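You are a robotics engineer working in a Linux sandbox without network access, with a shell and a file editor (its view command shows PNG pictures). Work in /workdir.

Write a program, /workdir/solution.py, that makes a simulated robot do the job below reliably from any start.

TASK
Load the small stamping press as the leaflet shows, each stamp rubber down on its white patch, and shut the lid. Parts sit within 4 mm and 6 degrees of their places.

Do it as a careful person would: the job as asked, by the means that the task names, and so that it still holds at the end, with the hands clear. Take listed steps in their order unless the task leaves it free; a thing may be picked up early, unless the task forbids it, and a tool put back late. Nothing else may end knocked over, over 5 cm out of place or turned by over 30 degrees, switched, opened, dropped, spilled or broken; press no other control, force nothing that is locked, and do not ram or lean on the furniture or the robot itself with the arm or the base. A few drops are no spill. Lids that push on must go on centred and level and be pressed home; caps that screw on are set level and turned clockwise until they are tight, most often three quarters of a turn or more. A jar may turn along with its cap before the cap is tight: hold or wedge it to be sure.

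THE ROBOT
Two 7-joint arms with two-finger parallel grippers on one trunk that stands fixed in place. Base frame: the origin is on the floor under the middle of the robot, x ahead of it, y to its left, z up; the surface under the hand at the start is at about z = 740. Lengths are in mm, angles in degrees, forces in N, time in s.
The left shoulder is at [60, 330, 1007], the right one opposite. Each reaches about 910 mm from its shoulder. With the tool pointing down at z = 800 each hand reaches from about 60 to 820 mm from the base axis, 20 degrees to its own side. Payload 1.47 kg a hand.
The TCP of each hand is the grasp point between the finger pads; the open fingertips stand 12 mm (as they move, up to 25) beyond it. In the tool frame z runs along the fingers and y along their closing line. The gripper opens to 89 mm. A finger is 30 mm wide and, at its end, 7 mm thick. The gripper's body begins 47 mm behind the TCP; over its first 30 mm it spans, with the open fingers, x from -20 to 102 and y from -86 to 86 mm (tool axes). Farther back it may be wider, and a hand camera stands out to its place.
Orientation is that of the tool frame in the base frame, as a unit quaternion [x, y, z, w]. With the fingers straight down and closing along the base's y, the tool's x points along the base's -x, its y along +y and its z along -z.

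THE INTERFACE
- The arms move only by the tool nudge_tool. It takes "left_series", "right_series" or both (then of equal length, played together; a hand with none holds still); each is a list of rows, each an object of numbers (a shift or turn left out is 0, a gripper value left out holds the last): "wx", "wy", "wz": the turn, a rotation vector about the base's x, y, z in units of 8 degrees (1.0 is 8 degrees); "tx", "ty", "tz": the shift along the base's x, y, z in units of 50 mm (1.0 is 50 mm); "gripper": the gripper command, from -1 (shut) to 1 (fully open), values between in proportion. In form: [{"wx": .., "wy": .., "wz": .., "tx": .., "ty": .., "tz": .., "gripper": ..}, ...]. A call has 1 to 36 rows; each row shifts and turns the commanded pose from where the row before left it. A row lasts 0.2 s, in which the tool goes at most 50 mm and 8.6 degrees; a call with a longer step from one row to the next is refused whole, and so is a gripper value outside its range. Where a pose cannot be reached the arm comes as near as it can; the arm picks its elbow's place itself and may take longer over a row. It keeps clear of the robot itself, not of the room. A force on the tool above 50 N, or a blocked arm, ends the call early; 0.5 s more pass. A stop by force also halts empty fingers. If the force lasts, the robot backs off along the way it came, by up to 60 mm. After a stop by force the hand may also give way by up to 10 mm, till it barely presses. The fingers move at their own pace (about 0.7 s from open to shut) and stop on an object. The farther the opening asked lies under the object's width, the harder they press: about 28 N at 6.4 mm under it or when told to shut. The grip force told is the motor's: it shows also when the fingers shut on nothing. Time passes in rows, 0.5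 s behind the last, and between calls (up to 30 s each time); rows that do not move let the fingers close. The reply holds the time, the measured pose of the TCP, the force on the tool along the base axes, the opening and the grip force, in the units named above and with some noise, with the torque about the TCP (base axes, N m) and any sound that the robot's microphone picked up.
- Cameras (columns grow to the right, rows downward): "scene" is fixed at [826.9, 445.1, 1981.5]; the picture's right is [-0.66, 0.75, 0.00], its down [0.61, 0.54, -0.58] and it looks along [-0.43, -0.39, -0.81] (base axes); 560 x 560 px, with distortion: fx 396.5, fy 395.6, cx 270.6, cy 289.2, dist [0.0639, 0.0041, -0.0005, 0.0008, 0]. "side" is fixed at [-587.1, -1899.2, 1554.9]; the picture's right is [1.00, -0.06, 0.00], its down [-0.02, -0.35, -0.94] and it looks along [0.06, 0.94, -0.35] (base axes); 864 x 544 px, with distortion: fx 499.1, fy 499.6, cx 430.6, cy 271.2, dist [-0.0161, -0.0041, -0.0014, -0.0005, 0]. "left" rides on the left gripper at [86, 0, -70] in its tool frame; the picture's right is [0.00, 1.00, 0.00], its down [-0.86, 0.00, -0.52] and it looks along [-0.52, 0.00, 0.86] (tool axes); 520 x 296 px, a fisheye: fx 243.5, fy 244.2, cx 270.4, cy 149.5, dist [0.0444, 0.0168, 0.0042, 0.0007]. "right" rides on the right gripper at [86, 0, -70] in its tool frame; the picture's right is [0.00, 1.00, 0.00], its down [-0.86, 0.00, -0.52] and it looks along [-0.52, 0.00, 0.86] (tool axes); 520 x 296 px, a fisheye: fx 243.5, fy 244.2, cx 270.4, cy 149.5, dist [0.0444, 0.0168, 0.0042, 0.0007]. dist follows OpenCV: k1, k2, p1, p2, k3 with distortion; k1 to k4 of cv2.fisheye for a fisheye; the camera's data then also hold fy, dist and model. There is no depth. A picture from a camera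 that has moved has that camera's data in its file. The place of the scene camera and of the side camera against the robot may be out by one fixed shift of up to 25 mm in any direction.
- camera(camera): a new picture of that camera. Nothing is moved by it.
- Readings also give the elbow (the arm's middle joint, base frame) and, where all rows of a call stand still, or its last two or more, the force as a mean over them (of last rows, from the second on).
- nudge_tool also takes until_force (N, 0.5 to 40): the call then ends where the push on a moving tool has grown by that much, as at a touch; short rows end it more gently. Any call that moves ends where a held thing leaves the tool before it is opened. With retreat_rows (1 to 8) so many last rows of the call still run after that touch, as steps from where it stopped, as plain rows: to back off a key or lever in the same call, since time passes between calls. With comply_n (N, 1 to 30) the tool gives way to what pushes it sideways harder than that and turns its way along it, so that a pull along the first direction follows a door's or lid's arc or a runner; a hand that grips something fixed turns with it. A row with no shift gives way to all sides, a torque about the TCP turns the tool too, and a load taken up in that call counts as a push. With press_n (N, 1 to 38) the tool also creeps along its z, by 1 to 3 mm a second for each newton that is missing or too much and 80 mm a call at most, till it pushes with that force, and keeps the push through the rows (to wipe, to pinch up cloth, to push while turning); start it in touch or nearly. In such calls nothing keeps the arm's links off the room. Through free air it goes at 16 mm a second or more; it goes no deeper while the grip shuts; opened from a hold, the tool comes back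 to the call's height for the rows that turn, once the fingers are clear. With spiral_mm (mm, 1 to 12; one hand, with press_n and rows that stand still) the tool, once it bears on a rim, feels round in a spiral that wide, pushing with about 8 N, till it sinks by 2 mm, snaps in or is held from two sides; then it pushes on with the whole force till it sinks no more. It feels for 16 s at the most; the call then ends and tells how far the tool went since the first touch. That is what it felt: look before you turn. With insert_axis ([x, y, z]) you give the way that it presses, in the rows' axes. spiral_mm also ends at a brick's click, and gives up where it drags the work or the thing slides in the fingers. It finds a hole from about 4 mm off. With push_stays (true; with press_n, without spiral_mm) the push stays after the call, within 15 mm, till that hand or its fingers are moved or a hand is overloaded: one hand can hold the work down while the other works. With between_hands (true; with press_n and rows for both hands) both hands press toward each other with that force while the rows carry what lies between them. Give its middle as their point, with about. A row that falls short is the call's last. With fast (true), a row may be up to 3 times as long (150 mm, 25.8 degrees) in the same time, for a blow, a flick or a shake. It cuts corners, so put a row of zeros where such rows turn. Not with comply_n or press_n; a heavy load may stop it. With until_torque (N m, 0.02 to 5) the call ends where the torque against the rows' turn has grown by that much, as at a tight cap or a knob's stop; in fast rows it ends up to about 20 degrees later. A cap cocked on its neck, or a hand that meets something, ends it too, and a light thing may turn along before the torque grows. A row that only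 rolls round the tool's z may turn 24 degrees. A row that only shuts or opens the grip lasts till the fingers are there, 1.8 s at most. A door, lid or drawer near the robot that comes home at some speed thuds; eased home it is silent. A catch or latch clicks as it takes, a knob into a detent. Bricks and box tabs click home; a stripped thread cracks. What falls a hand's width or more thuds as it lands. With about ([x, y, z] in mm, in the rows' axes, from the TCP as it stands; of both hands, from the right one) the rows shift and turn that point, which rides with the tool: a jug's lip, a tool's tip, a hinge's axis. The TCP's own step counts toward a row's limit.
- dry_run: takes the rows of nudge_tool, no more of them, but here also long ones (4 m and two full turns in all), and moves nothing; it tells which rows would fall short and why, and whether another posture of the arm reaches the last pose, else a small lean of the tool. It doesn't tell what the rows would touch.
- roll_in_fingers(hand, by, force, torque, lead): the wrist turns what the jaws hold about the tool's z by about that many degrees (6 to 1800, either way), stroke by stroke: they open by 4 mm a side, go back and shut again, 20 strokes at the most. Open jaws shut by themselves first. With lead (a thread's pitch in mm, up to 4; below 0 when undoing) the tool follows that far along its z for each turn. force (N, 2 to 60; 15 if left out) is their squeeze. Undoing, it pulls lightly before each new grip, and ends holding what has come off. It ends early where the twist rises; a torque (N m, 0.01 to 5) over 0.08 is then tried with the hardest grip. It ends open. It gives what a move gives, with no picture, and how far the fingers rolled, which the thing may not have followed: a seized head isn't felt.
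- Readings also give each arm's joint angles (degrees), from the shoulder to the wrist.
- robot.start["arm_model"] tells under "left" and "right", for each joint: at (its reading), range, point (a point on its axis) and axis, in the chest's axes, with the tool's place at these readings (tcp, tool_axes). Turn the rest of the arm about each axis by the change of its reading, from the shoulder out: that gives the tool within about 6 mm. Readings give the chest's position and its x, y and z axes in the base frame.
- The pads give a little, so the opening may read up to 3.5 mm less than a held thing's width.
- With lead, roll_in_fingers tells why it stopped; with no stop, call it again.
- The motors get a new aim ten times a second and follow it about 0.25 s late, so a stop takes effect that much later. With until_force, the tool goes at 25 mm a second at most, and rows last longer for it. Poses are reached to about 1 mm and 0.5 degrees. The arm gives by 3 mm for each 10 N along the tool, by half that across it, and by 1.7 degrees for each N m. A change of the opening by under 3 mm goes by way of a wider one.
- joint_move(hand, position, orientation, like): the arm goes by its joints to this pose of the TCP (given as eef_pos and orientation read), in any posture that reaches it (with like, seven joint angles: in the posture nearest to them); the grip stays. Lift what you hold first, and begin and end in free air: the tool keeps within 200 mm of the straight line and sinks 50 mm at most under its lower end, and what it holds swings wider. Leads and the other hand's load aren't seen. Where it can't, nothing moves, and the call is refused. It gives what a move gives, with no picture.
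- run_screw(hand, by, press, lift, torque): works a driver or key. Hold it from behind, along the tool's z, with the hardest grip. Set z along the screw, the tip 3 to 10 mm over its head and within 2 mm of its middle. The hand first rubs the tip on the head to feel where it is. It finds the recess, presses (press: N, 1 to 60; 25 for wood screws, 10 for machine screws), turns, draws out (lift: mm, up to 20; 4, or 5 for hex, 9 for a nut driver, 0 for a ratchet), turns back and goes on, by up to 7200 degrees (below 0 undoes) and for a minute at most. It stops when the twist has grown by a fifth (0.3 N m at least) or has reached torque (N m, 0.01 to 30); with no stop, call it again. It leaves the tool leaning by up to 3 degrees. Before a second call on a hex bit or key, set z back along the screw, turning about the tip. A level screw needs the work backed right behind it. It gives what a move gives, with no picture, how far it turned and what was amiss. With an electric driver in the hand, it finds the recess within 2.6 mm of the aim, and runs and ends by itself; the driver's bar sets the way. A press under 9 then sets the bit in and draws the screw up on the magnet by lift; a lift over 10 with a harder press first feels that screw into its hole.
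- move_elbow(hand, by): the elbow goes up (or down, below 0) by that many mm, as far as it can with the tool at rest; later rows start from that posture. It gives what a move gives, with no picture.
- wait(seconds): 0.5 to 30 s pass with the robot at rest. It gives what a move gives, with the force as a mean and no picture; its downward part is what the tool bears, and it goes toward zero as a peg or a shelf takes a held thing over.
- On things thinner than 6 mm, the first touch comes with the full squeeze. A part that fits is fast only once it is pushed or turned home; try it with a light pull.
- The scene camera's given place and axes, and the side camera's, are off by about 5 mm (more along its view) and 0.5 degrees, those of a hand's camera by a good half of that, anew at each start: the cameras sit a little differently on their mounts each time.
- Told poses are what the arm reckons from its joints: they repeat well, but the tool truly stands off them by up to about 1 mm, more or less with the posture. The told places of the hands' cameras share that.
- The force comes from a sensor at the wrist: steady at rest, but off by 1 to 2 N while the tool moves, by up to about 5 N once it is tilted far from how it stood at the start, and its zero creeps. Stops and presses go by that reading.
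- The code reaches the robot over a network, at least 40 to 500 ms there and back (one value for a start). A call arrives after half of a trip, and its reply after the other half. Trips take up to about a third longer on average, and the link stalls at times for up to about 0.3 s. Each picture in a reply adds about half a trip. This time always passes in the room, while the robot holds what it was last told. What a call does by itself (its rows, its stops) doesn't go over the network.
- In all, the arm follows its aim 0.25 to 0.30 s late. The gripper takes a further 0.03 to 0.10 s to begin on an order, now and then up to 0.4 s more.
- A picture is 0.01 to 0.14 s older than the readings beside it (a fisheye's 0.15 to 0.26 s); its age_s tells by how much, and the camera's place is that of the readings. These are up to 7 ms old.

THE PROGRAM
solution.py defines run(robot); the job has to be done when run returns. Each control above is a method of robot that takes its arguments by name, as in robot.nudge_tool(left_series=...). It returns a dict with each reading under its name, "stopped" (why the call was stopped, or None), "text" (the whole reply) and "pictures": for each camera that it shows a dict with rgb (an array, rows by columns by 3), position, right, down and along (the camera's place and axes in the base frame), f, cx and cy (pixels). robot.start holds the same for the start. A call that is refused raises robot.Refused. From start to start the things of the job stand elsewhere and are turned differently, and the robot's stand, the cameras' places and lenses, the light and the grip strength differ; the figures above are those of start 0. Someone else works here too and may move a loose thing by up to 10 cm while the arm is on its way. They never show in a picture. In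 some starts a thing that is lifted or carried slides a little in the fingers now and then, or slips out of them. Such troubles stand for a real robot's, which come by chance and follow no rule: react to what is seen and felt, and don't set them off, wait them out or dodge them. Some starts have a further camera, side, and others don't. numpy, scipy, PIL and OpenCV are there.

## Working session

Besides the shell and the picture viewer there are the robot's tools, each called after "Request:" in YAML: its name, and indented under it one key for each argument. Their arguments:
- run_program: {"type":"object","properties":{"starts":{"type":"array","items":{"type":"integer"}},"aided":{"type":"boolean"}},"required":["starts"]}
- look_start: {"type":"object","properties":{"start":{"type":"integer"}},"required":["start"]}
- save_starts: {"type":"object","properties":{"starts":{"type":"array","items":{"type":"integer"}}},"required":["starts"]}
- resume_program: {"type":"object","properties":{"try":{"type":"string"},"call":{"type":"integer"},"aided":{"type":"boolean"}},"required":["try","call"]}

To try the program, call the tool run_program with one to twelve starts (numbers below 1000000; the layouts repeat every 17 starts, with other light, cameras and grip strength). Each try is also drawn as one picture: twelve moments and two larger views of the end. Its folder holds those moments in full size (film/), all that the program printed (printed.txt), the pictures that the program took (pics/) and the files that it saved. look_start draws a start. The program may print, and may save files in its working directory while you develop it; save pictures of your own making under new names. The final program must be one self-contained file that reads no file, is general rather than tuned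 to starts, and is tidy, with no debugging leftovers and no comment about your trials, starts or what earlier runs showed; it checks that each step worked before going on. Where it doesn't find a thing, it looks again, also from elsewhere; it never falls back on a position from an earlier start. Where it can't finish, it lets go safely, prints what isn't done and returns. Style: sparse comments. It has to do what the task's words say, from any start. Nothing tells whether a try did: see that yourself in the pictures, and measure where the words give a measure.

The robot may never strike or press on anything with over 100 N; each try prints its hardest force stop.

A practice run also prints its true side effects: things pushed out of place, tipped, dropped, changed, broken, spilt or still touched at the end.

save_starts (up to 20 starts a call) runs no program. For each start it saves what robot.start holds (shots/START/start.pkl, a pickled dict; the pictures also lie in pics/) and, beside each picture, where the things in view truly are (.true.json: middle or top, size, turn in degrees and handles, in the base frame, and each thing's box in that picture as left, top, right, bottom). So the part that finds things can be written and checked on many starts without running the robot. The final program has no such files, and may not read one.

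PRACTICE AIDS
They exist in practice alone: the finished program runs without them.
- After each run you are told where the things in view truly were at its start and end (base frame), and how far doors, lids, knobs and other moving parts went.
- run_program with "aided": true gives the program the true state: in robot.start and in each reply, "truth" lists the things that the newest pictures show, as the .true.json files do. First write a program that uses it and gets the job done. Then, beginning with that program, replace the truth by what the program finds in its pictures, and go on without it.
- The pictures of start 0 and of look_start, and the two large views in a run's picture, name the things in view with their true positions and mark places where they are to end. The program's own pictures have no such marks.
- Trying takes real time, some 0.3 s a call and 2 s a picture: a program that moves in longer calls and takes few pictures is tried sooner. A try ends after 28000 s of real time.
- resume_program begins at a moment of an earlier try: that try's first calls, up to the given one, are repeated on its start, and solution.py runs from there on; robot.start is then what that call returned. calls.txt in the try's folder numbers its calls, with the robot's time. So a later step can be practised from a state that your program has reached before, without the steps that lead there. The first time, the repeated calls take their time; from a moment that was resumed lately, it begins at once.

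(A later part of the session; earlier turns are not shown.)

View /workdir/v/a.png

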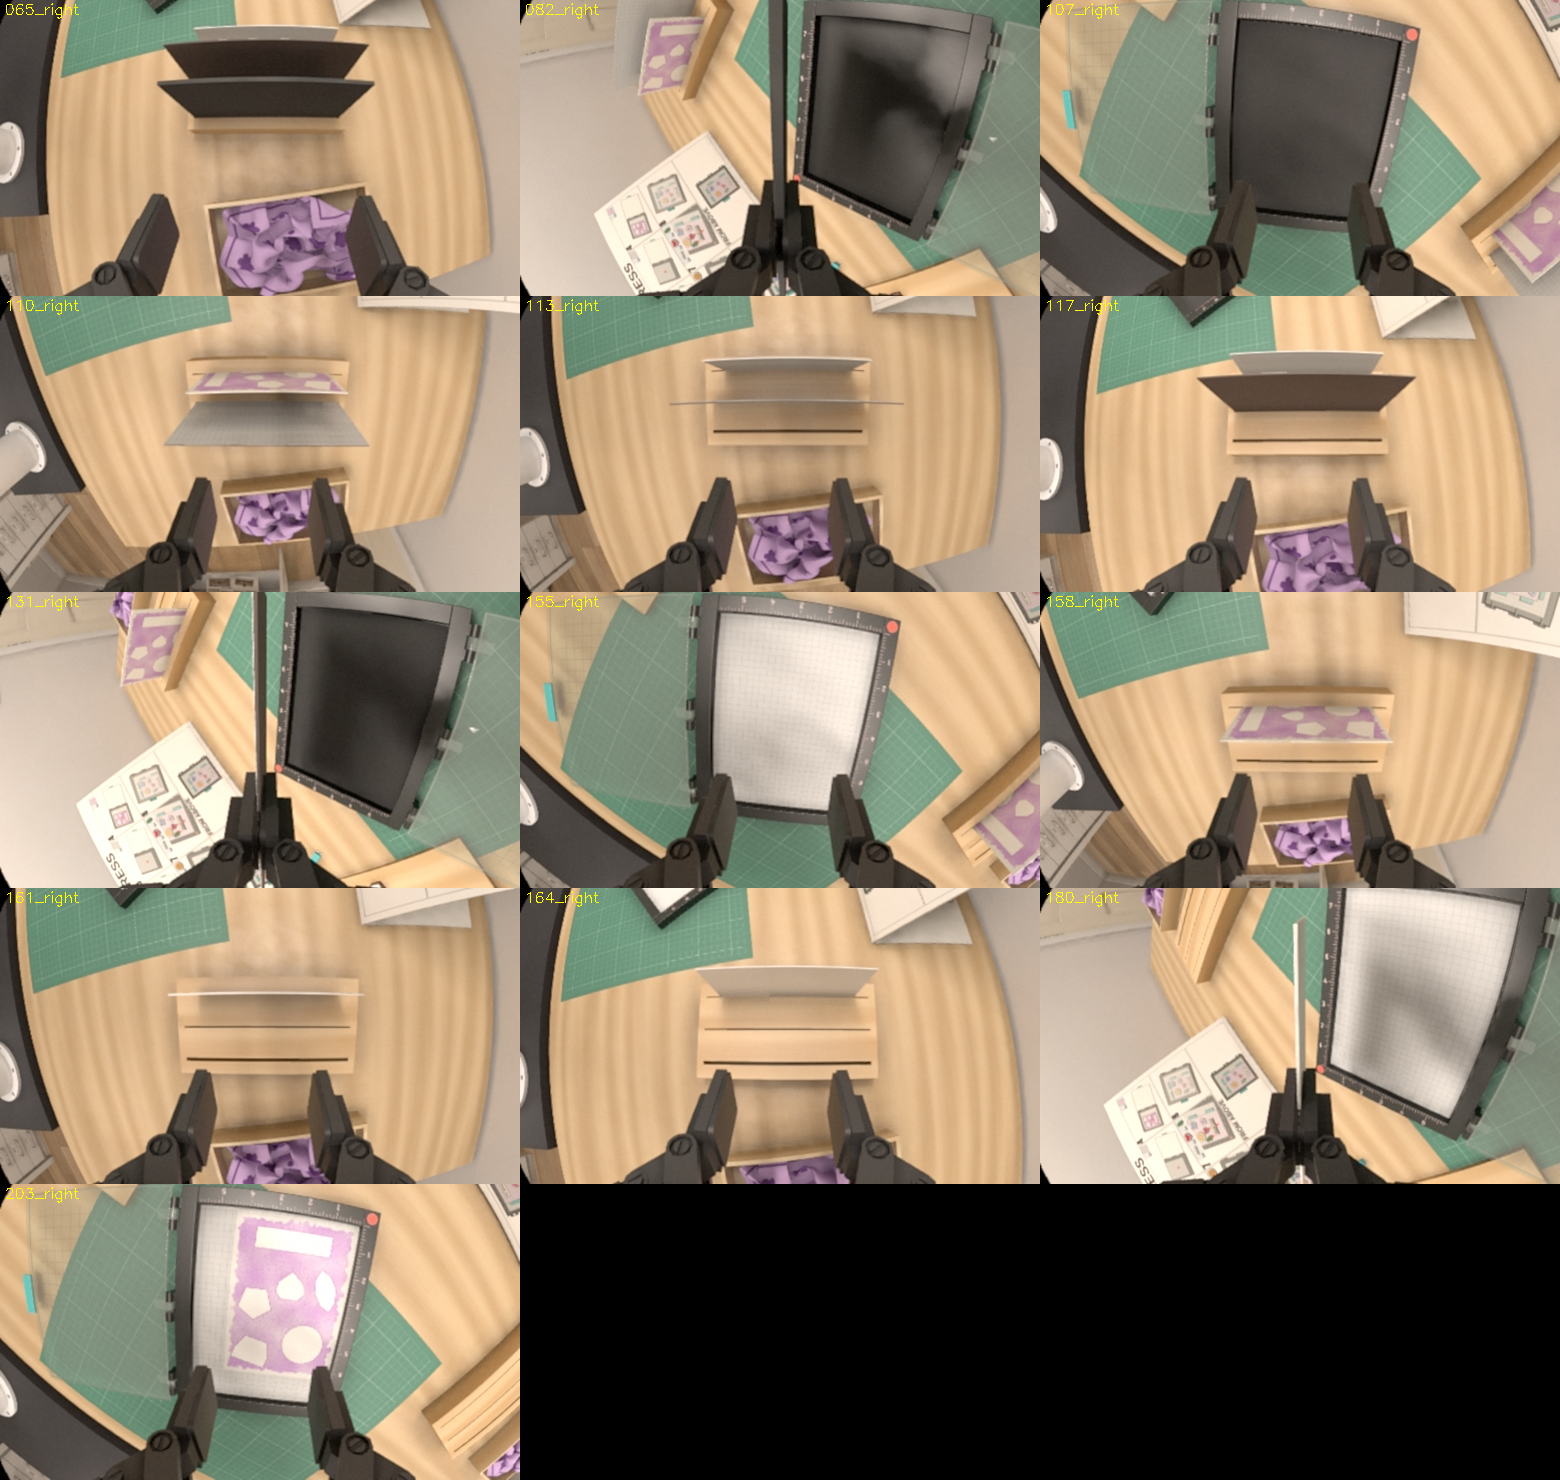

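```bash
cd /workdir && ls dev && cat mk.sh && wc -l dev/p*.py && cat dev/p1.py
```

```text
base.py
e1.py
e2.py
e3.py
e4.py
e5.py
e6.py
h.py
p1.py
p2.py
p2a.py
p2c.py
p2d.py
p3.py
sheet.py
t_close.py
ut.py
x1.py
x2.py
cd /workdir; cat dev/p1.py dev/p2a.py dev/p2.py dev/p2c.py dev/p2d.py dev/p3*.py "$@" > solution.py; python3 -m pyflakes solution.py 2>/dev/null | head; python3 -c "import ast;ast.parse(open('solution.py').read())"
  402 dev/p1.py
  249 dev/p2.py
   42 dev/p2a.py
  198 dev/p2c.py
   45 dev/p2d.py
  204 dev/p3.py
 1140 total
"""Loads the small stamping press as its leaflet shows and shuts the lid.

Lengths are in mm and angles in degrees. The press frame has its origin in the middle of the well,
x toward the hinge and the red dot at (-x, -y); heights are always those of the base frame.
"""
import itertools
from dataclasses import dataclass
from functools import cache, cached_property

import cv2
import numpy as np
from scipy import ndimage
from scipy.optimize import least_squares
from scipy.spatial.transform import Rotation

X, Y, Z = np.eye(3)
DOWN = np.diag([-1.0, 1.0, -1.0])
TABLE = 740.0
CAMERA_AT, WRIST = np.array([86.0, 0.0, -70.0]), np.array([0.0, 0.0, -247.0])


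class Trouble(Exception):
    """A step that could not be carried out."""


# ---------------------------------------------------------------- geometry

def vec(*values):
    return np.array(values, float)


def unit(v):
    return np.asarray(v, float) / np.linalg.norm(v)


def rot(axis, degrees):
    return cv2.Rodrigues(np.asarray(axis, float) * np.radians(degrees))[0]


def turn_of(R):
    return np.degrees(Rotation.from_matrix(R).as_rotvec())


def wrap(angle, period=360.0):
    return (angle + period / 2) % period - period / 2


def heading(v):
    return float(np.degrees(np.arctan2(v[1], v[0])))


def cos(degrees):
    return np.cos(np.radians(degrees))


def sin(degrees):
    return np.sin(np.radians(degrees))


@dataclass
class Pose:
    p: np.ndarray
    R: np.ndarray

    @staticmethod
    def flat(x, y, z=0.0, yaw=0.0):
        return Pose(vec(x, y, z), rot(Z, yaw))

    def __matmul__(self, other):
        if isinstance(other, Pose):
            return Pose(self.p + self.R @ other.p, self.R @ other.R)
        return np.asarray(other, float) @ self.R.T + self.p

    def __add__(self, shift):
        return Pose(self.p + shift, self.R)

    @property
    def inv(self):
        return Pose(-self.R.T @ self.p, self.R.T)

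    @property
    def yaw(self):
        return heading(self.R[:, 0])

    def toward(self, other, share):
        turn = turn_of(other.R @ self.R.T)
        return Pose(self.p + share * (other.p - self.p), rot(turn, share) @ self.R)

    def gap(self, other):
        """Horizontal distance and turn about the vertical from here to the other pose."""
        return float(np.linalg.norm((other.p - self.p)[:2])), float(wrap(other.yaw - self.yaw))


@dataclass
class Box:
    pose: Pose
    half: tuple

    def distance(self, points):
        d = np.abs(self.pose.inv @ points) - self.half
        return np.linalg.norm(np.maximum(d, 0), axis=-1) + np.minimum(d.max(-1), 0)

    def corners(self):
        return self.pose @ (np.array(list(itertools.product((-1, 1), repeat=3))) * self.half)


# ---------------------------------------------------------------- the arms

def tip_reach(opening):
    """How far the fingertips stand beyond the TCP."""
    return float(np.sqrt(55.0 ** 2 - (opening / 2 - 8.5) ** 2) - 29.5)


def hand_spheres(opening):
    knuckle = [(0, s * (44 + 0.38 * opening), -42 - 0.25 * opening, 10) for s in (-1, 1)]
    return np.array(knuckle + [(0, -25, -72, 30), (0, 25, -72, 30), (0, -14, -120, 38), (0, 14, -120, 38),
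                               (-42, 0, -100, 24), (0, 0, -175, 46), (0, 0, -235, 50), (88, 0, -82, 22)], float)


def finger_spheres(opening):
    return np.array([(x, s * (opening / 2 + 5), z, 9) for x in (-8, 8) for s in (-1, 1)
                     for z in (-12, tip_reach(opening) - 8)], float)


class Chain:
    """Kinematics of one arm."""

    def __init__(self, model, chest):
        self.at = np.array(model["at"])
        self.range = np.array(model["range"])
        self.points = chest @ np.array(model["point"])
        self.axes = np.array([unit(chest.R @ a) for a in model["axis"]])
        self.tool = chest @ Pose(np.array(model["tcp"]),
                                 Rotation.from_matrix(np.array(model["tool_axes"]).T).as_matrix())
        self.shoulder = self.points[0]

    def forward(self, q):
        R, t, points, axes = np.eye(3), np.zeros(3), np.empty((7, 3)), np.empty((7, 3))
        for i, turn in enumerate(self.axes * np.radians(q - self.at)[:, None]):
            points[i], axes[i] = R @ self.points[i] + t, R @ self.axes[i]
            R = R @ cv2.Rodrigues(turn)[0]
            t = points[i] - R @ self.points[i]
        return Pose(t, R) @ self.tool, points, axes

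    def inverse(self, goal, q, fixed=None):
        q = np.array(q, float)
        for _ in range(30):
            tool, points, axes = self.forward(q)
            error = np.r_[(goal.p - tool.p) / 300, cv2.Rodrigues(goal.R @ tool.R.T)[0].ravel()]
            if np.abs(error).max() < 2e-3:
                return q
            J = np.r_[np.cross(axes, tool.p - points).T / 300, axes.T]
            if fixed is not None:
                J[:, fixed] = 0
            error *= min(1.0, 0.5 / np.linalg.norm(error))
            q += np.degrees(J.T @ np.linalg.solve(J @ J.T + 2e-3 * np.eye(6), error))
        return None

    def postures(self, goal):
        """Joint angles that reach the goal, the elbow highest first."""
        wrist = goal @ WRIST - self.shoulder
        if np.linalg.norm(wrist) > 725:
            return
        sense = np.sign(self.axes[0, 2])
        q = vec(sense * heading(wrist), np.linalg.norm(wrist) / 7 - 58, 0, 195 - np.linalg.norm(wrist) / 5, 0, 70, 0)
        tool, _, axes = self.forward(q)
        q[6] = turn_of(goal.R @ tool.R.T) @ axes[6]
        middle = self.inverse(goal, q, fixed=2)
        last = {s: q if middle is None else middle for s in (-1, 0, 1)}
        for swivel in (0, 20, -20, 40, -40, 60, -60, 80, -80):
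            seed = last[np.sign(swivel)].copy()
            seed[0] -= (swivel - seed[2]) * cos(seed[1])
            seed[2] = swivel
            found = self.inverse(goal, seed, fixed=2)
            if found is not None:
                last[np.sign(swivel)] = found
                yield np.r_[found[:6], wrap(found[6])]

    def slack(self, q):
        """Degrees to the nearest joint limit or to the stretched elbow."""
        return float(min((q - self.range[:, 0]).min(), (self.range[:, 1] - q).min(), q[3] - 32))

    def spheres(self, q, hand):
        tool, points, _ = self.forward(q)
        upper = [np.r_[points[0] + s * (points[3] - points[0]), 72] for s in (0.3, 0.65, 1.0)]
        fore = [np.r_[points[3] + s * (points[5] - points[3]), 62] for s in (0.25, 0.5, 0.75, 1.0)]
        return np.r_[upper, fore, np.c_[tool @ hand[:, :3], hand[:, 3]]]


class Arm:
    def __init__(self, robot, side, state, room):
        self.robot, self.side, self.state, self.room = robot, side, state, room
        chest = Pose(np.array(state["chest position"]), np.array(state["chest axes"]).T)
        self.chain = Chain(state["arm_model"][side], chest)
        self.aim = self.pose
        self.mount, self.gain = np.zeros(6), np.ones(3)
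        self.other = None
        self.settled, self.parked, self.busy = True, False, False
        self.rest = Pose(vec(260, 390 if side == "left" else -390, 1080), rot(Z, 180) @ DOWN)
        self.rest_q = next(self.chain.postures(self.rest))

    def _read(self, name):
        return np.array(self.state[f"{self.side}_{name}"], float)

    @property
    def pose(self):
        return Pose(self._read("eef_pos"), Rotation.from_quat(self._read("orientation")).as_matrix())

    @property
    def q(self):
        return self._read("joint angles")

    @property
    def opening(self):
        return float(self._read("opening"))

    def _call(self, control, **arguments):
        reply = getattr(self.robot, control)(**arguments)
        self.state.update(reply)
        return reply

    # planning

    def body(self, q=None):
        return self.chain.spheres(self.q if q is None else q, hand_spheres(self.opening))

    def room_for(self, q, hand, beside):
        """Least distance of the arm from the room and from the spheres beside it."""
        own = self.chain.spheres(q, hand)
        apart = np.linalg.norm(own[:, None, :3] - beside[:, :3], axis=2) - own[:, 3:] - beside[:, 3]
        return min([apart.min() - 10, (own[:, 2] - own[:, 3]).min() - TABLE]
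                   + [(box.distance(own[:, :3]) - own[:, 3]).min() for box in self.room.values() if box])

    def plan(self, poses, opening, beside=None):
        """The best first posture for following the poses, as (cost, joint angles), or None."""
        if max(np.linalg.norm(pose @ WRIST - self.chain.shoulder) for pose in poses) > 725:
            return None
        if beside is None:
            beside = self.other.body(None if self.other.busy else self.other.rest_q)
        path = [poses[0]]
        for a, b in zip(poses, poses[1:]):
            n = int(max(np.linalg.norm(b.p - a.p) / 80, np.linalg.norm(turn_of(b.R @ a.R.T)) / 40)) + 1
            path += [a.toward(b, (i + 1) / n) for i in range(n)]
        hand, best = hand_spheres(opening), None
        for pose in path:
            if min((box.distance(pose @ hand[:, :3]) - hand[:, 3]).min() for box in self.room.values() if box) < 5:
                return None
        for first in self.chain.postures(poses[0]):
            q, slack, room = first, 90.0, 90.0
            for pose in path:
                q = self.chain.inverse(pose, q)
                if q is None:
                    break
                slack, room = min(slack, self.chain.slack(q)), min(room, self.room_for(q, hand, beside))
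                if slack < 4 or room < 5:
                    break
            else:
                cost = abs(first[2]) / 40 + max(0, 22 - slack) / 5 + max(0, 25 - room) / 10
                if best is None or cost < best[0]:
                    best = cost, first
            if best is not None and best[0] <= abs(first[2]) / 40 + 0.5:
                break
        return best

    def _way_is_free(self, way, hand):
        beside, ends = self.other.body(), (way[0], way[-1])
        least = min([15] + [self.room_for(q, hand, beside) - 2 for q in ends])
        for a, b in zip(way, way[1:]):
            floor = min([TABLE + 45] + [(s[:, 2] - s[:, 3]).min() - 2 for s in (self.chain.spheres(q, hand) for q in (a, b))])
            for share in np.linspace(0, 1, int(np.abs(b - a).max() / 6) + 3)[1:]:
                q = a + share * (b - a)
                s = self.chain.spheres(q, hand)
                if (s[:, 2] - s[:, 3]).min() < floor or self.room_for(q, hand, beside) < least:
                    return False
        return True

    def _raised(self, q, rise):
        tool = self.chain.forward(q)[0]
        out = (tool.p - self.chain.shoulder) * (1, 1, 0)
        raised = self.chain.inverse(tool + (Z * rise - unit(out) * 0.6 * rise * (np.linalg.norm(out) > 480)), q)
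        return raised if raised is not None and self.chain.slack(raised) > 1 else None

    def _ways(self, q):
        """Lists of postures to pass through on the way to q, the simplest first."""
        for rises in sorted(itertools.product((0, 50, 120, 200), repeat=2), key=sum):
            vias = [self._raised(end, rise) for end, rise in zip((self.q, q), rises) if rise]
            if all(via is not None for via in vias):
                yield vias
        lifts = [via for via in (self._raised(end, 50) for end in (self.q, q)) if via is not None]
        noise = np.random.default_rng(0)
        for i in range(120):
            via = self.q + noise.uniform(0.2, 0.8) * (q - self.q) + noise.normal(0, 10 + i / 4, 7)
            if self.chain.slack(via) > 8:
                yield [via]
                yield lifts[:1] + [via] + lifts[1:]

    # moving

    def travel(self, goal, q, load=()):
        """Goes through free air to the goal, in the posture q. The load is given as spheres in the tool frame."""
        if goal is not self.rest and not self.other.busy:
            self.other.park()
        hand = np.vstack([hand_spheres(self.opening), finger_spheres(self.opening), *load])
        for vias in self._ways(q):
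            if self._way_is_free([self.q] + vias + [q], hand):
                try:
                    for via in vias:
                        self._joint_move(self.chain.forward(via)[0], via)
                    self._joint_move(goal, q)
                    return
                except self.robot.Refused:
                    continue
        raise Trouble(f"the {self.side} arm finds no free way")

    def park(self):
        if not self.parked:
            self.travel(self.rest, self.rest_q)
            self.parked = True

    def _joint_move(self, goal, q):
        reply = self._call("joint_move", hand=self.side, position=goal.p.tolist(),
                           orientation=Rotation.from_matrix(goal.R).as_quat().tolist(), like=q.tolist())
        self.aim, self.settled, self.parked = self.pose if reply["stopped"] else goal, False, False
        if reply["stopped"]:
            raise Trouble(f"the {self.side} arm was stopped on its way: {reply['stopped']}")

    def reach(self, *choices):
        """Goes to the first of the poses that can be reached."""
        for goal in choices:
            plan = self.plan([goal], self.opening)
            if plan is not None:
                self.travel(goal, plan[1])
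                return True
        return False

    def follow(self, *poses, speed=150.0, guard=None):
        """Moves the tool straight through the poses. Returns why it was stopped, or None."""
        rows = []
        for a, b in zip((self.aim,) + poses, poses):
            shift, turn = b.p - a.p, turn_of(b.R @ a.R.T)
            n = int(max(np.linalg.norm(shift) / (0.2 * speed), np.linalg.norm(turn) / 8)) + 1
            rows += [dict(zip(("tx", "ty", "tz", "wx", "wy", "wz"), (np.r_[shift / 50, turn / 8] / n).tolist()))] * n
        extra = {} if guard is None else {"until_force": guard}
        self.settled = self.parked = False
        for i in range(0, len(rows), 36):
            reply = self._call("nudge_tool", **{f"{self.side}_series": rows[i:i + 36]}, **extra)
            if reply["stopped"]:
                self.aim = self.pose
                return reply["stopped"]
        self.aim = poses[-1] if np.linalg.norm(poses[-1].p - self.pose.p) < 4 else self.pose
        return None

    def trim(self, goal, within=0.5):
        """Takes out what the last move left over."""
        for _ in range(3):
            now = self.pose
            turn = goal.R @ now.R.T
            if np.linalg.norm(goal.p - now.p) < within and np.linalg.norm(turn_of(turn)) < 0.3:
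                break
            self.follow(Pose(self.aim.p + 0.8 * (goal.p - now.p), rot(turn_of(turn), 0.8) @ self.aim.R), speed=30)
            self.aim = goal

    def touch(self, shift, speed=6.0, force=2.0):
        """Feels its way along the shift. Returns how far it got before a touch, or None."""
        start = self.aim
        return (self.pose.p - start.p) @ unit(shift) if self.follow(start + shift, speed=speed, guard=force) else None

    def grip(self, opening):
        self._call("nudge_tool", **{f"{self.side}_series": [{"gripper": float(np.clip(opening / 44.5 - 1, -1, 1))}]})
        return self.opening

    def look(self):
        if not self.settled:
            self._call("wait", seconds=0.5)
            self.settled = True
        picture = self._call("camera", camera=self.side)["pictures"][self.side]
        return View(picture, self, self.pose, self.opening)


# ---------------------------------------------------------------- pictures

class View:
    """One picture of a hand camera, placed with the arm's measured camera mount."""

    def __init__(self, picture, arm, tool, opening):
        self.rgb = np.ascontiguousarray(picture["rgb"]).astype(np.float32)
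        self.arm, self.tool, self.opening = arm, tool, opening
        axes = np.array([picture["right"], picture["down"], picture["along"]], float).T
        self.told = Pose(np.array(picture["position"], float), Rotation.from_matrix(axes).as_matrix())
        self.focal = vec(picture["f"], picture.get("fy", picture["f"]))
        self.centre = vec(picture["cx"], picture["cy"])
        self.dist = np.array(picture["dist"], float)

    def camera(self, mount=None):
        mount = self.arm.mount if mount is None else mount
        return self.told @ Pose(mount[:3], rot(mount[3:], 1))

    def project(self, points, mount=None):
        q = self.camera(mount).inv @ points
        r = np.hypot(q[..., 0], q[..., 1]) + 1e-9
        t = np.minimum(np.arctan2(r, q[..., 2]), 1.5)
        return q[..., :2] * (t * np.polyval(np.r_[self.dist[::-1], 1], t * t) / r)[..., None] * self.focal + self.centre
```

```bash
cd /workdir && cat dev/p2a.py dev/p2.py
```

```text
    def ray(self, pixels):
        flat = (np.asarray(pixels, float) - self.centre) / self.focal
        t = r = np.linalg.norm(flat, axis=-1, keepdims=True) + 1e-9
        for _ in range(8):
            t = r / np.polyval(np.r_[self.dist[::-1], 1], t * t)
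        return np.concatenate([flat / r * np.sin(t), np.cos(t)], -1) @ self.camera().R.T

    def onto(self, pixels, height):
        rays, eye = self.ray(pixels), self.camera().p
        return eye + rays * (height - eye[2]) / np.minimum(rays[..., 2:], -1e-3)

    @cached_property
    def clear(self):
        """1 where the picture is not hidden by the hand's own fingers."""
        mask = np.ones(self.rgb.shape[:2], np.uint8)
        inner, tip = self.opening / 2 - 0.5, tip_reach(self.opening) + 1
        for sign in (-1, 1):
            for width, near, far in ((9, tip - 14, tip), (16, tip - 44, tip - 11), (22, tip - 75, tip - 44)):
                grid = np.mgrid[-16:16:3j, inner:inner + width:3j, near:far:4j].reshape(3, -1).T * (1, sign, 1)
                cv2.fillConvexPoly(mask, cv2.convexHull(np.int32(self.project(self.tool @ grid))), 0)
        return cv2.erode(mask, np.ones((3, 3)), borderValue=0).astype(np.float32)

    @cached_property
    def logs(self):
        """Logarithms of the colours, without the camera's cast."""
        return np.log(cv2.GaussianBlur(self.rgb, (0, 0), 0.6) * self.arm.gain + 12).astype(np.float32)

    @cached_property
    def hue(self):
        """Red over green and blue over green."""
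        return self.logs[..., ::2] - self.logs[..., 1:2]

    def read(self, pixels, image):
        """The image's values at the pixels, and which of them can be seen."""
        shape, n = pixels.shape[:-1], pixels.size // 2
        at = np.pad(pixels.reshape(-1, 2), ((0, 1024 - n % 1024), (0, 0))).reshape(-1, 1024, 2).astype(np.float32)
        values, clear = (cv2.remap(i, at, None, cv2.INTER_LINEAR).reshape(-1, *i.shape[2:])[:n] for i in (image, self.clear))
        return values.reshape(shape + image.shape[2:]), clear.reshape(shape) > 0.99

    def sample(self, points, image):
        return self.read(self.project(points), image)


def ramp(value, low, high):
    return np.clip((value - low) / (high - low), 0, 1).astype(np.float32)


def wooden(view):
    return (np.abs(view.hue - (0.18, -0.29)) < (0.1, 0.14)).all(-1).astype(np.float32)


def grey(view):
    return ramp(np.linalg.norm(view.hue - (0.01, -0.04), axis=-1), 0.2, 0.12)


def teal(view):
    return ramp(view.hue[..., 1] - 0.35 * view.hue[..., 0], 0.03, 0.2) * ramp(view.hue[..., 0], -0.1, -0.3)


def red(view):
    return ramp(view.hue[..., 0], 0.3, 0.6) * ramp(view.hue[..., 1], -0.4, -0.25)


def lilac(view):
    return ramp(view.hue.min(-1), 0.0, 0.1)


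def plane(middle, half, step, height):
    """A level grid of points; x runs along the columns and y along the rows."""
    xs, ys = (middle[i] + np.arange(-half[i], half[i] + step / 2, step) for i in (0, 1))
    return np.stack(np.broadcast_arrays(xs, ys[:, None], float(height)), -1)


def blobs(mask):
    labels = ndimage.label(mask)[0]
    return [np.argwhere(labels[box] == i + 1) + (box[0].start, box[1].start)
            for i, box in enumerate(ndimage.find_objects(labels))]


def measure_cast(view):
    """Channel gains that give the table its usual colour."""
    colours, seen = view.sample(plane((520, 0), (280, 550), 8, TABLE), view.rgb)
    r, g, b = colours[seen].T
    wood = np.median(colours[seen][(r > 1.06 * g) & (g > 1.15 * b) & (g > 40)], axis=0)
    return vec(1.21, 1, 0.725) * wood[1] / wood


def nudged(pose, change):
    return pose @ Pose(change[:3], rot(change[3:6], 1))


def line(a, b, outward, spacing):
    """Points along an edge, each with the edge's direction and the way out of the body."""
    a, b = np.asarray(a, float), np.asarray(b, float)
    n = max(3, int(np.linalg.norm(b - a) / spacing))
    points = a + np.outer((np.arange(n) + 1) / (n + 1), b - a)
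    return np.stack(np.broadcast_arrays(points, unit(b - a), unit(outward)), 1)


def outline(half, eye, spacing, middle=(0, 0, 0), without=None):
    """Edges around those faces of a box that the eye sees, less the face whose normal is `without`."""
    half, eye = np.asarray(half, float), eye - middle
    faces = [s * axis for axis in (X, Y, Z) for s in (-1, 1)]
    shown = [eye @ f > np.abs(f) @ half and not np.array_equal(f, without) for f in faces]
    edges = [np.zeros((0, 3, 3))]
    for (f, f_shown), (g, g_shown) in itertools.permutations(zip(faces, shown), 2):
        if f_shown and not g_shown and f @ g == 0:
            centre, run = middle + (f + g) * half, np.cross(f, g) * half
            edges.append(line(centre - run, centre + run, g, spacing))
    return np.concatenate(edges)


def find_edges(view, pose, edges, image, reach, least):
    """Looks across each edge for the step in the image: a fall on the way out, or any change of a colour image.
    Returns the edge points that have one, the pixels found and the picture's normals there."""
    at = view.project(pose @ edges[:, 0])
    along, out = (view.project(pose @ (edges[:, 0] + 0.5 * edges[:, i])) - at for i in (1, 2))
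    along /= np.linalg.norm(along, axis=1, keepdims=True) + 1e-9
    normal = along[:, ::-1] * (1, -1)
    normal *= np.where((normal * out).sum(1) < 0, -1, 1)[:, None]
    offsets = np.arange(-reach - 1.5, reach + 1.6, 0.5)
    pixels = (at[:, None, None] + offsets[:, None, None] * normal[:, None, None]
              + np.arange(-1.5, 2)[:, None] * along[:, None, None])
    values, seen = view.read(pixels, image)
    profile = values.mean(2)
    step = profile[:, :-4] - profile[:, 4:]
    step, offsets = np.linalg.norm(step, axis=2) if step.ndim == 3 else step, offsets[2:-2]
    peak = (step[:, 1:-1] >= step[:, :-2]) & (step[:, 1:-1] > step[:, 2:])
    liking = np.where(peak, step[:, 1:-1], 0) * np.exp(-0.7 * (offsets[1:-1] / reach) ** 2)
    rows, k = np.arange(len(at)), liking.argmax(1) + 1
    before, top, after = (step[rows, k + i] for i in (-1, 0, 1))
    offset = offsets[k] + 0.25 * (before - after) / np.minimum(before - 2 * top + after, -1e-6)
    visible = seen.all((1, 2))
    good = visible & (top > least) & (liking.max(1) > 0)
    return edges[good, 0], (at + offset[:, None] * normal)[good], normal[good], visible.sum()


def fit_marks(views, pose, marks, freedom, reaches, calibrate=False):
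    """Moves the pose until the marks found in the views meet their points. `marks(view, pose, reach)` gives
    results as of find_edges. Returns the pose and the share of the visible marks that agree with it."""
    arm, start, change = views[0].arm, pose, np.zeros(6)
    spread = np.r_[np.maximum(freedom, 1e-3), [2, 2, 3.5, 0.3, 0.3, 0.3] if calibrate else []]
    for reach in reaches:
        found = [(view, *result) for view in views for result in marks(view, pose, reach)]

        def misses(x):
            moved, mount = nudged(start, x), x[6:] if calibrate else None
            return np.concatenate([((view.project(moved @ points, mount) - pixels) * normals).sum(1)
                                   for view, points, pixels, normals, _ in found])

        def residuals(scaled):
            miss = misses(scaled * spread) / max(0.5, reach / 4)
            return np.r_[np.sign(miss) * np.sqrt(np.log1p(miss ** 2)), scaled]

        x = np.r_[change, arm.mount if calibrate else []]
        x = least_squares(residuals, x / spread, max_nfev=12).x * spread
        change, pose = x[:6], nudged(start, x)
        if calibrate:
            arm.mount = x[6:]
    return pose, (np.abs(misses(x)) < 1.2).sum() / max(12, sum(f[-1] for f in found))


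# ---------------------------------------------------------------- finding the press

FRAME, WELL, RIM, FLOOR = vec(91, 115), vec(75, 99), 758.0, 744.0
DOT = vec(-83, -107, RIM)


def spot_dot(view, pose, reach):
    patch = pose @ plane(DOT, (7 + reach, 7 + reach), 0.5, RIM)
    weight, seen = view.sample(patch, red(view))
    if not seen.all() or not 25 < weight.sum() / 4 < 160:
        return np.zeros((0, 3)), np.zeros((0, 2)), np.zeros((0, 2)), 0
    middle = view.project((patch * weight[..., None]).sum((0, 1)) / weight.sum())
    return np.tile(DOT, (12, 1)), np.tile(middle, (12, 1)), np.tile(np.eye(2), (6, 1)), 12


def press_marks(view, pose, reach):
    eye = pose.inv @ view.camera().p
    outer = outline((*FRAME, 8.5), eye, 8, Z * (RIM - 8.5))
    outer = outer[outer[:, 0, 0] < FRAME[0] - 1]
    if reach > 4:
        return [find_edges(view, pose, outer, grey(view), reach, 0.3), spot_dot(view, pose, reach)]
    inner, well = [np.zeros((0, 3, 3))], np.r_[WELL, 0]
    for side in (X, -X, Y, -Y):
        if (side * well - eye) @ side > 0.25 * (eye[2] - RIM):
            middle, run = side * well + Z * RIM, np.cross(Z, side) * well
            inner.append(line(middle - run, middle + run, -side, 8))
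    return [find_edges(view, pose, outer, view.rgb, reach, 14), spot_dot(view, pose, reach),
            find_edges(view, pose, np.concatenate(inner), view.rgb.mean(2), reach, 6)]


def find_press(views):
    """Tries a dark frame in every direction around each red dot."""
    rim, around = (np.concatenate([line((*a, RIM), (*b, RIM), Z, 12)[:, 0] for a, b in zip(c, np.roll(c, 1, 0))])
                   for c in ((FRAME + margin) * [(1, 1), (1, -1), (-1, -1), (-1, 1)] for margin in (-7, 14)))
    turns = np.array([rot(Z, yaw) for yaw in range(0, 360, 2)])
    greys, best = [grey(view) * (view.logs.mean(2) < np.percentile(view.logs, 70)) for view in views], (0.5, None)
    for view in views:
        for blob in blobs(red(view) * view.clear > 0.3):
            dot = view.onto(blob.mean(0)[::-1], RIM)
            if not 3 <= len(blob) < 400 or not 150 < dot[0] < 1000 or abs(dot[1]) > 700:
                continue
            shares = []
            for ring in (rim, around):
                points = dot + (ring - DOT) @ turns.transpose(0, 2, 1)
                values, seen = np.array([v.sample(points, g) for v, g in zip(views, greys)]).swapaxes(0, 1)
                shares.append((values * seen).sum((0, 2)) / np.maximum(seen.sum((0, 2)), 0.7 * len(ring)))
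            score = shares[0] - shares[1]
            if score.max() > best[0]:
                R = turns[score.argmax()]
                best = score.max(), Pose(dot - R @ DOT, R)
    return best[1]


# ---------------------------------------------------------------- finding the sheets in their holder

SLOT = 746.0


@dataclass(frozen=True)
class Sheet:
    """Its frame lies as the press's will: z is the face that ends up, and x points up while it stands in the holder."""
    name: str
    half: tuple
    rest: float
    face: callable
    back: callable


def black(view):
    return ramp(view.logs.mean(2) - np.percentile(view.logs, 70), -0.7, -1.0)


def lit_grey(view):
    return grey(view) * (1 - black(view))


PAD = Sheet("the foam pad", (74, 98, 2), FLOOR, black, black)
GRID = Sheet("the grid sheet", (74, 98, 1), FLOOR + 4, lit_grey, black)
CARD = Sheet("the card", (57, 81, 0.5), FLOOR + 6, lilac, grey)


def upper_edges(views, near, height, length):
    """Straight edges of that length that the views agree on at that height, as poses with z across the edge."""
    step, half, found = 2.0, 150, []
    maps = [np.dstack(view.sample(plane(near, (half * step,) * 2, step, height), view.logs)).astype(np.float32)
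            for view in views]
    for yaw in range(-51, 52, 3):
        steps, seen = [], []
        for image in (cv2.warpAffine(m, cv2.getRotationMatrix2D((half, half), yaw, 1), m.shape[:2]) for m in maps):
            change = np.linalg.norm(cv2.Sobel(cv2.blur(image[..., :3], (5, 1)), -1, 0, 1), axis=2)
            steps.append(cv2.dilate(np.tanh(change), np.ones((3, 1))))
            seen.append(cv2.erode(image[..., 3], np.ones((5, 5))) > 0.99)
        agreed = np.where(np.sum(seen, 0) >= 2, np.where(seen, steps, 1).min(0), 0.5).astype(np.float32)
        kernel = np.r_[np.full(12, -0.5 / 24), np.full(int(length / step), step / length), np.full(12, -0.5 / 24)]
        score = cv2.GaussianBlur(cv2.filter2D(agreed, -1, kernel[None]), (0, 0), 1)
        for row, column in np.argwhere((score > 0.35) & (score == cv2.dilate(score, np.ones((11, 41))))):
            R = rot(Z, yaw)
            middle = np.r_[near[:2], height] + R @ vec(column - half, row - half, 0) * step
            found.append((score[row, column], Pose(middle, R @ np.c_[Z, X, Y])))
    return sorted(found, key=lambda f: -f[0])[:60]


def find_sheet(views, sheet, near):
    """Needs views of both its sides."""
    half = np.array(sheet.half, float)
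    strip = plane((half[0] - 18, 0), (8, half[1] - 10), 4, 0)
    looks = [(view, sheet.face(view), sheet.back(view)) for view in views]

    def likeness(pose):
        shares = {1: [0], -1: [0]}
        for view, face, back in looks:
            sight = unit(view.camera().p - pose @ (X * half[0])) @ pose.R[:, 2]
            values, seen = view.sample(pose @ strip, face if sight > 0 else back)
            if abs(sight) > 0.12 and seen.mean() > 0.4:
                shares[np.sign(sight)].append(values[seen].mean())
        return min(1.0, 2.5 * max(shares[1]), 2.5 * max(shares[-1])) * (max(shares[1]) + max(shares[-1]) + 2) / 4

    def marks(view, pose, reach):
        edges = outline(half, pose.inv @ view.camera().p, 5)
        return [find_edges(view, pose, edges[edges[:, 0, 0] > half[0] - 55], view.rgb, reach, 10)]

    poses = [(score, edge @ Pose(-X * half[0], rot(X, flip)))
             for score, edge in upper_edges(views, near, SLOT + 2 * half[0], 2 * half[1]) for flip in (0, 180)]
    score, pose = max(((score * likeness(pose), pose) for score, pose in poses), key=lambda f: f[0], default=(0, None))
    if score < 0.3:
        return None
    pose, share = fit_marks(views, pose, marks, (1, 10, 10, 4, 0.5, 0.5), (8, 4, 2, 2))
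    return pose if share > 0.55 else None
```

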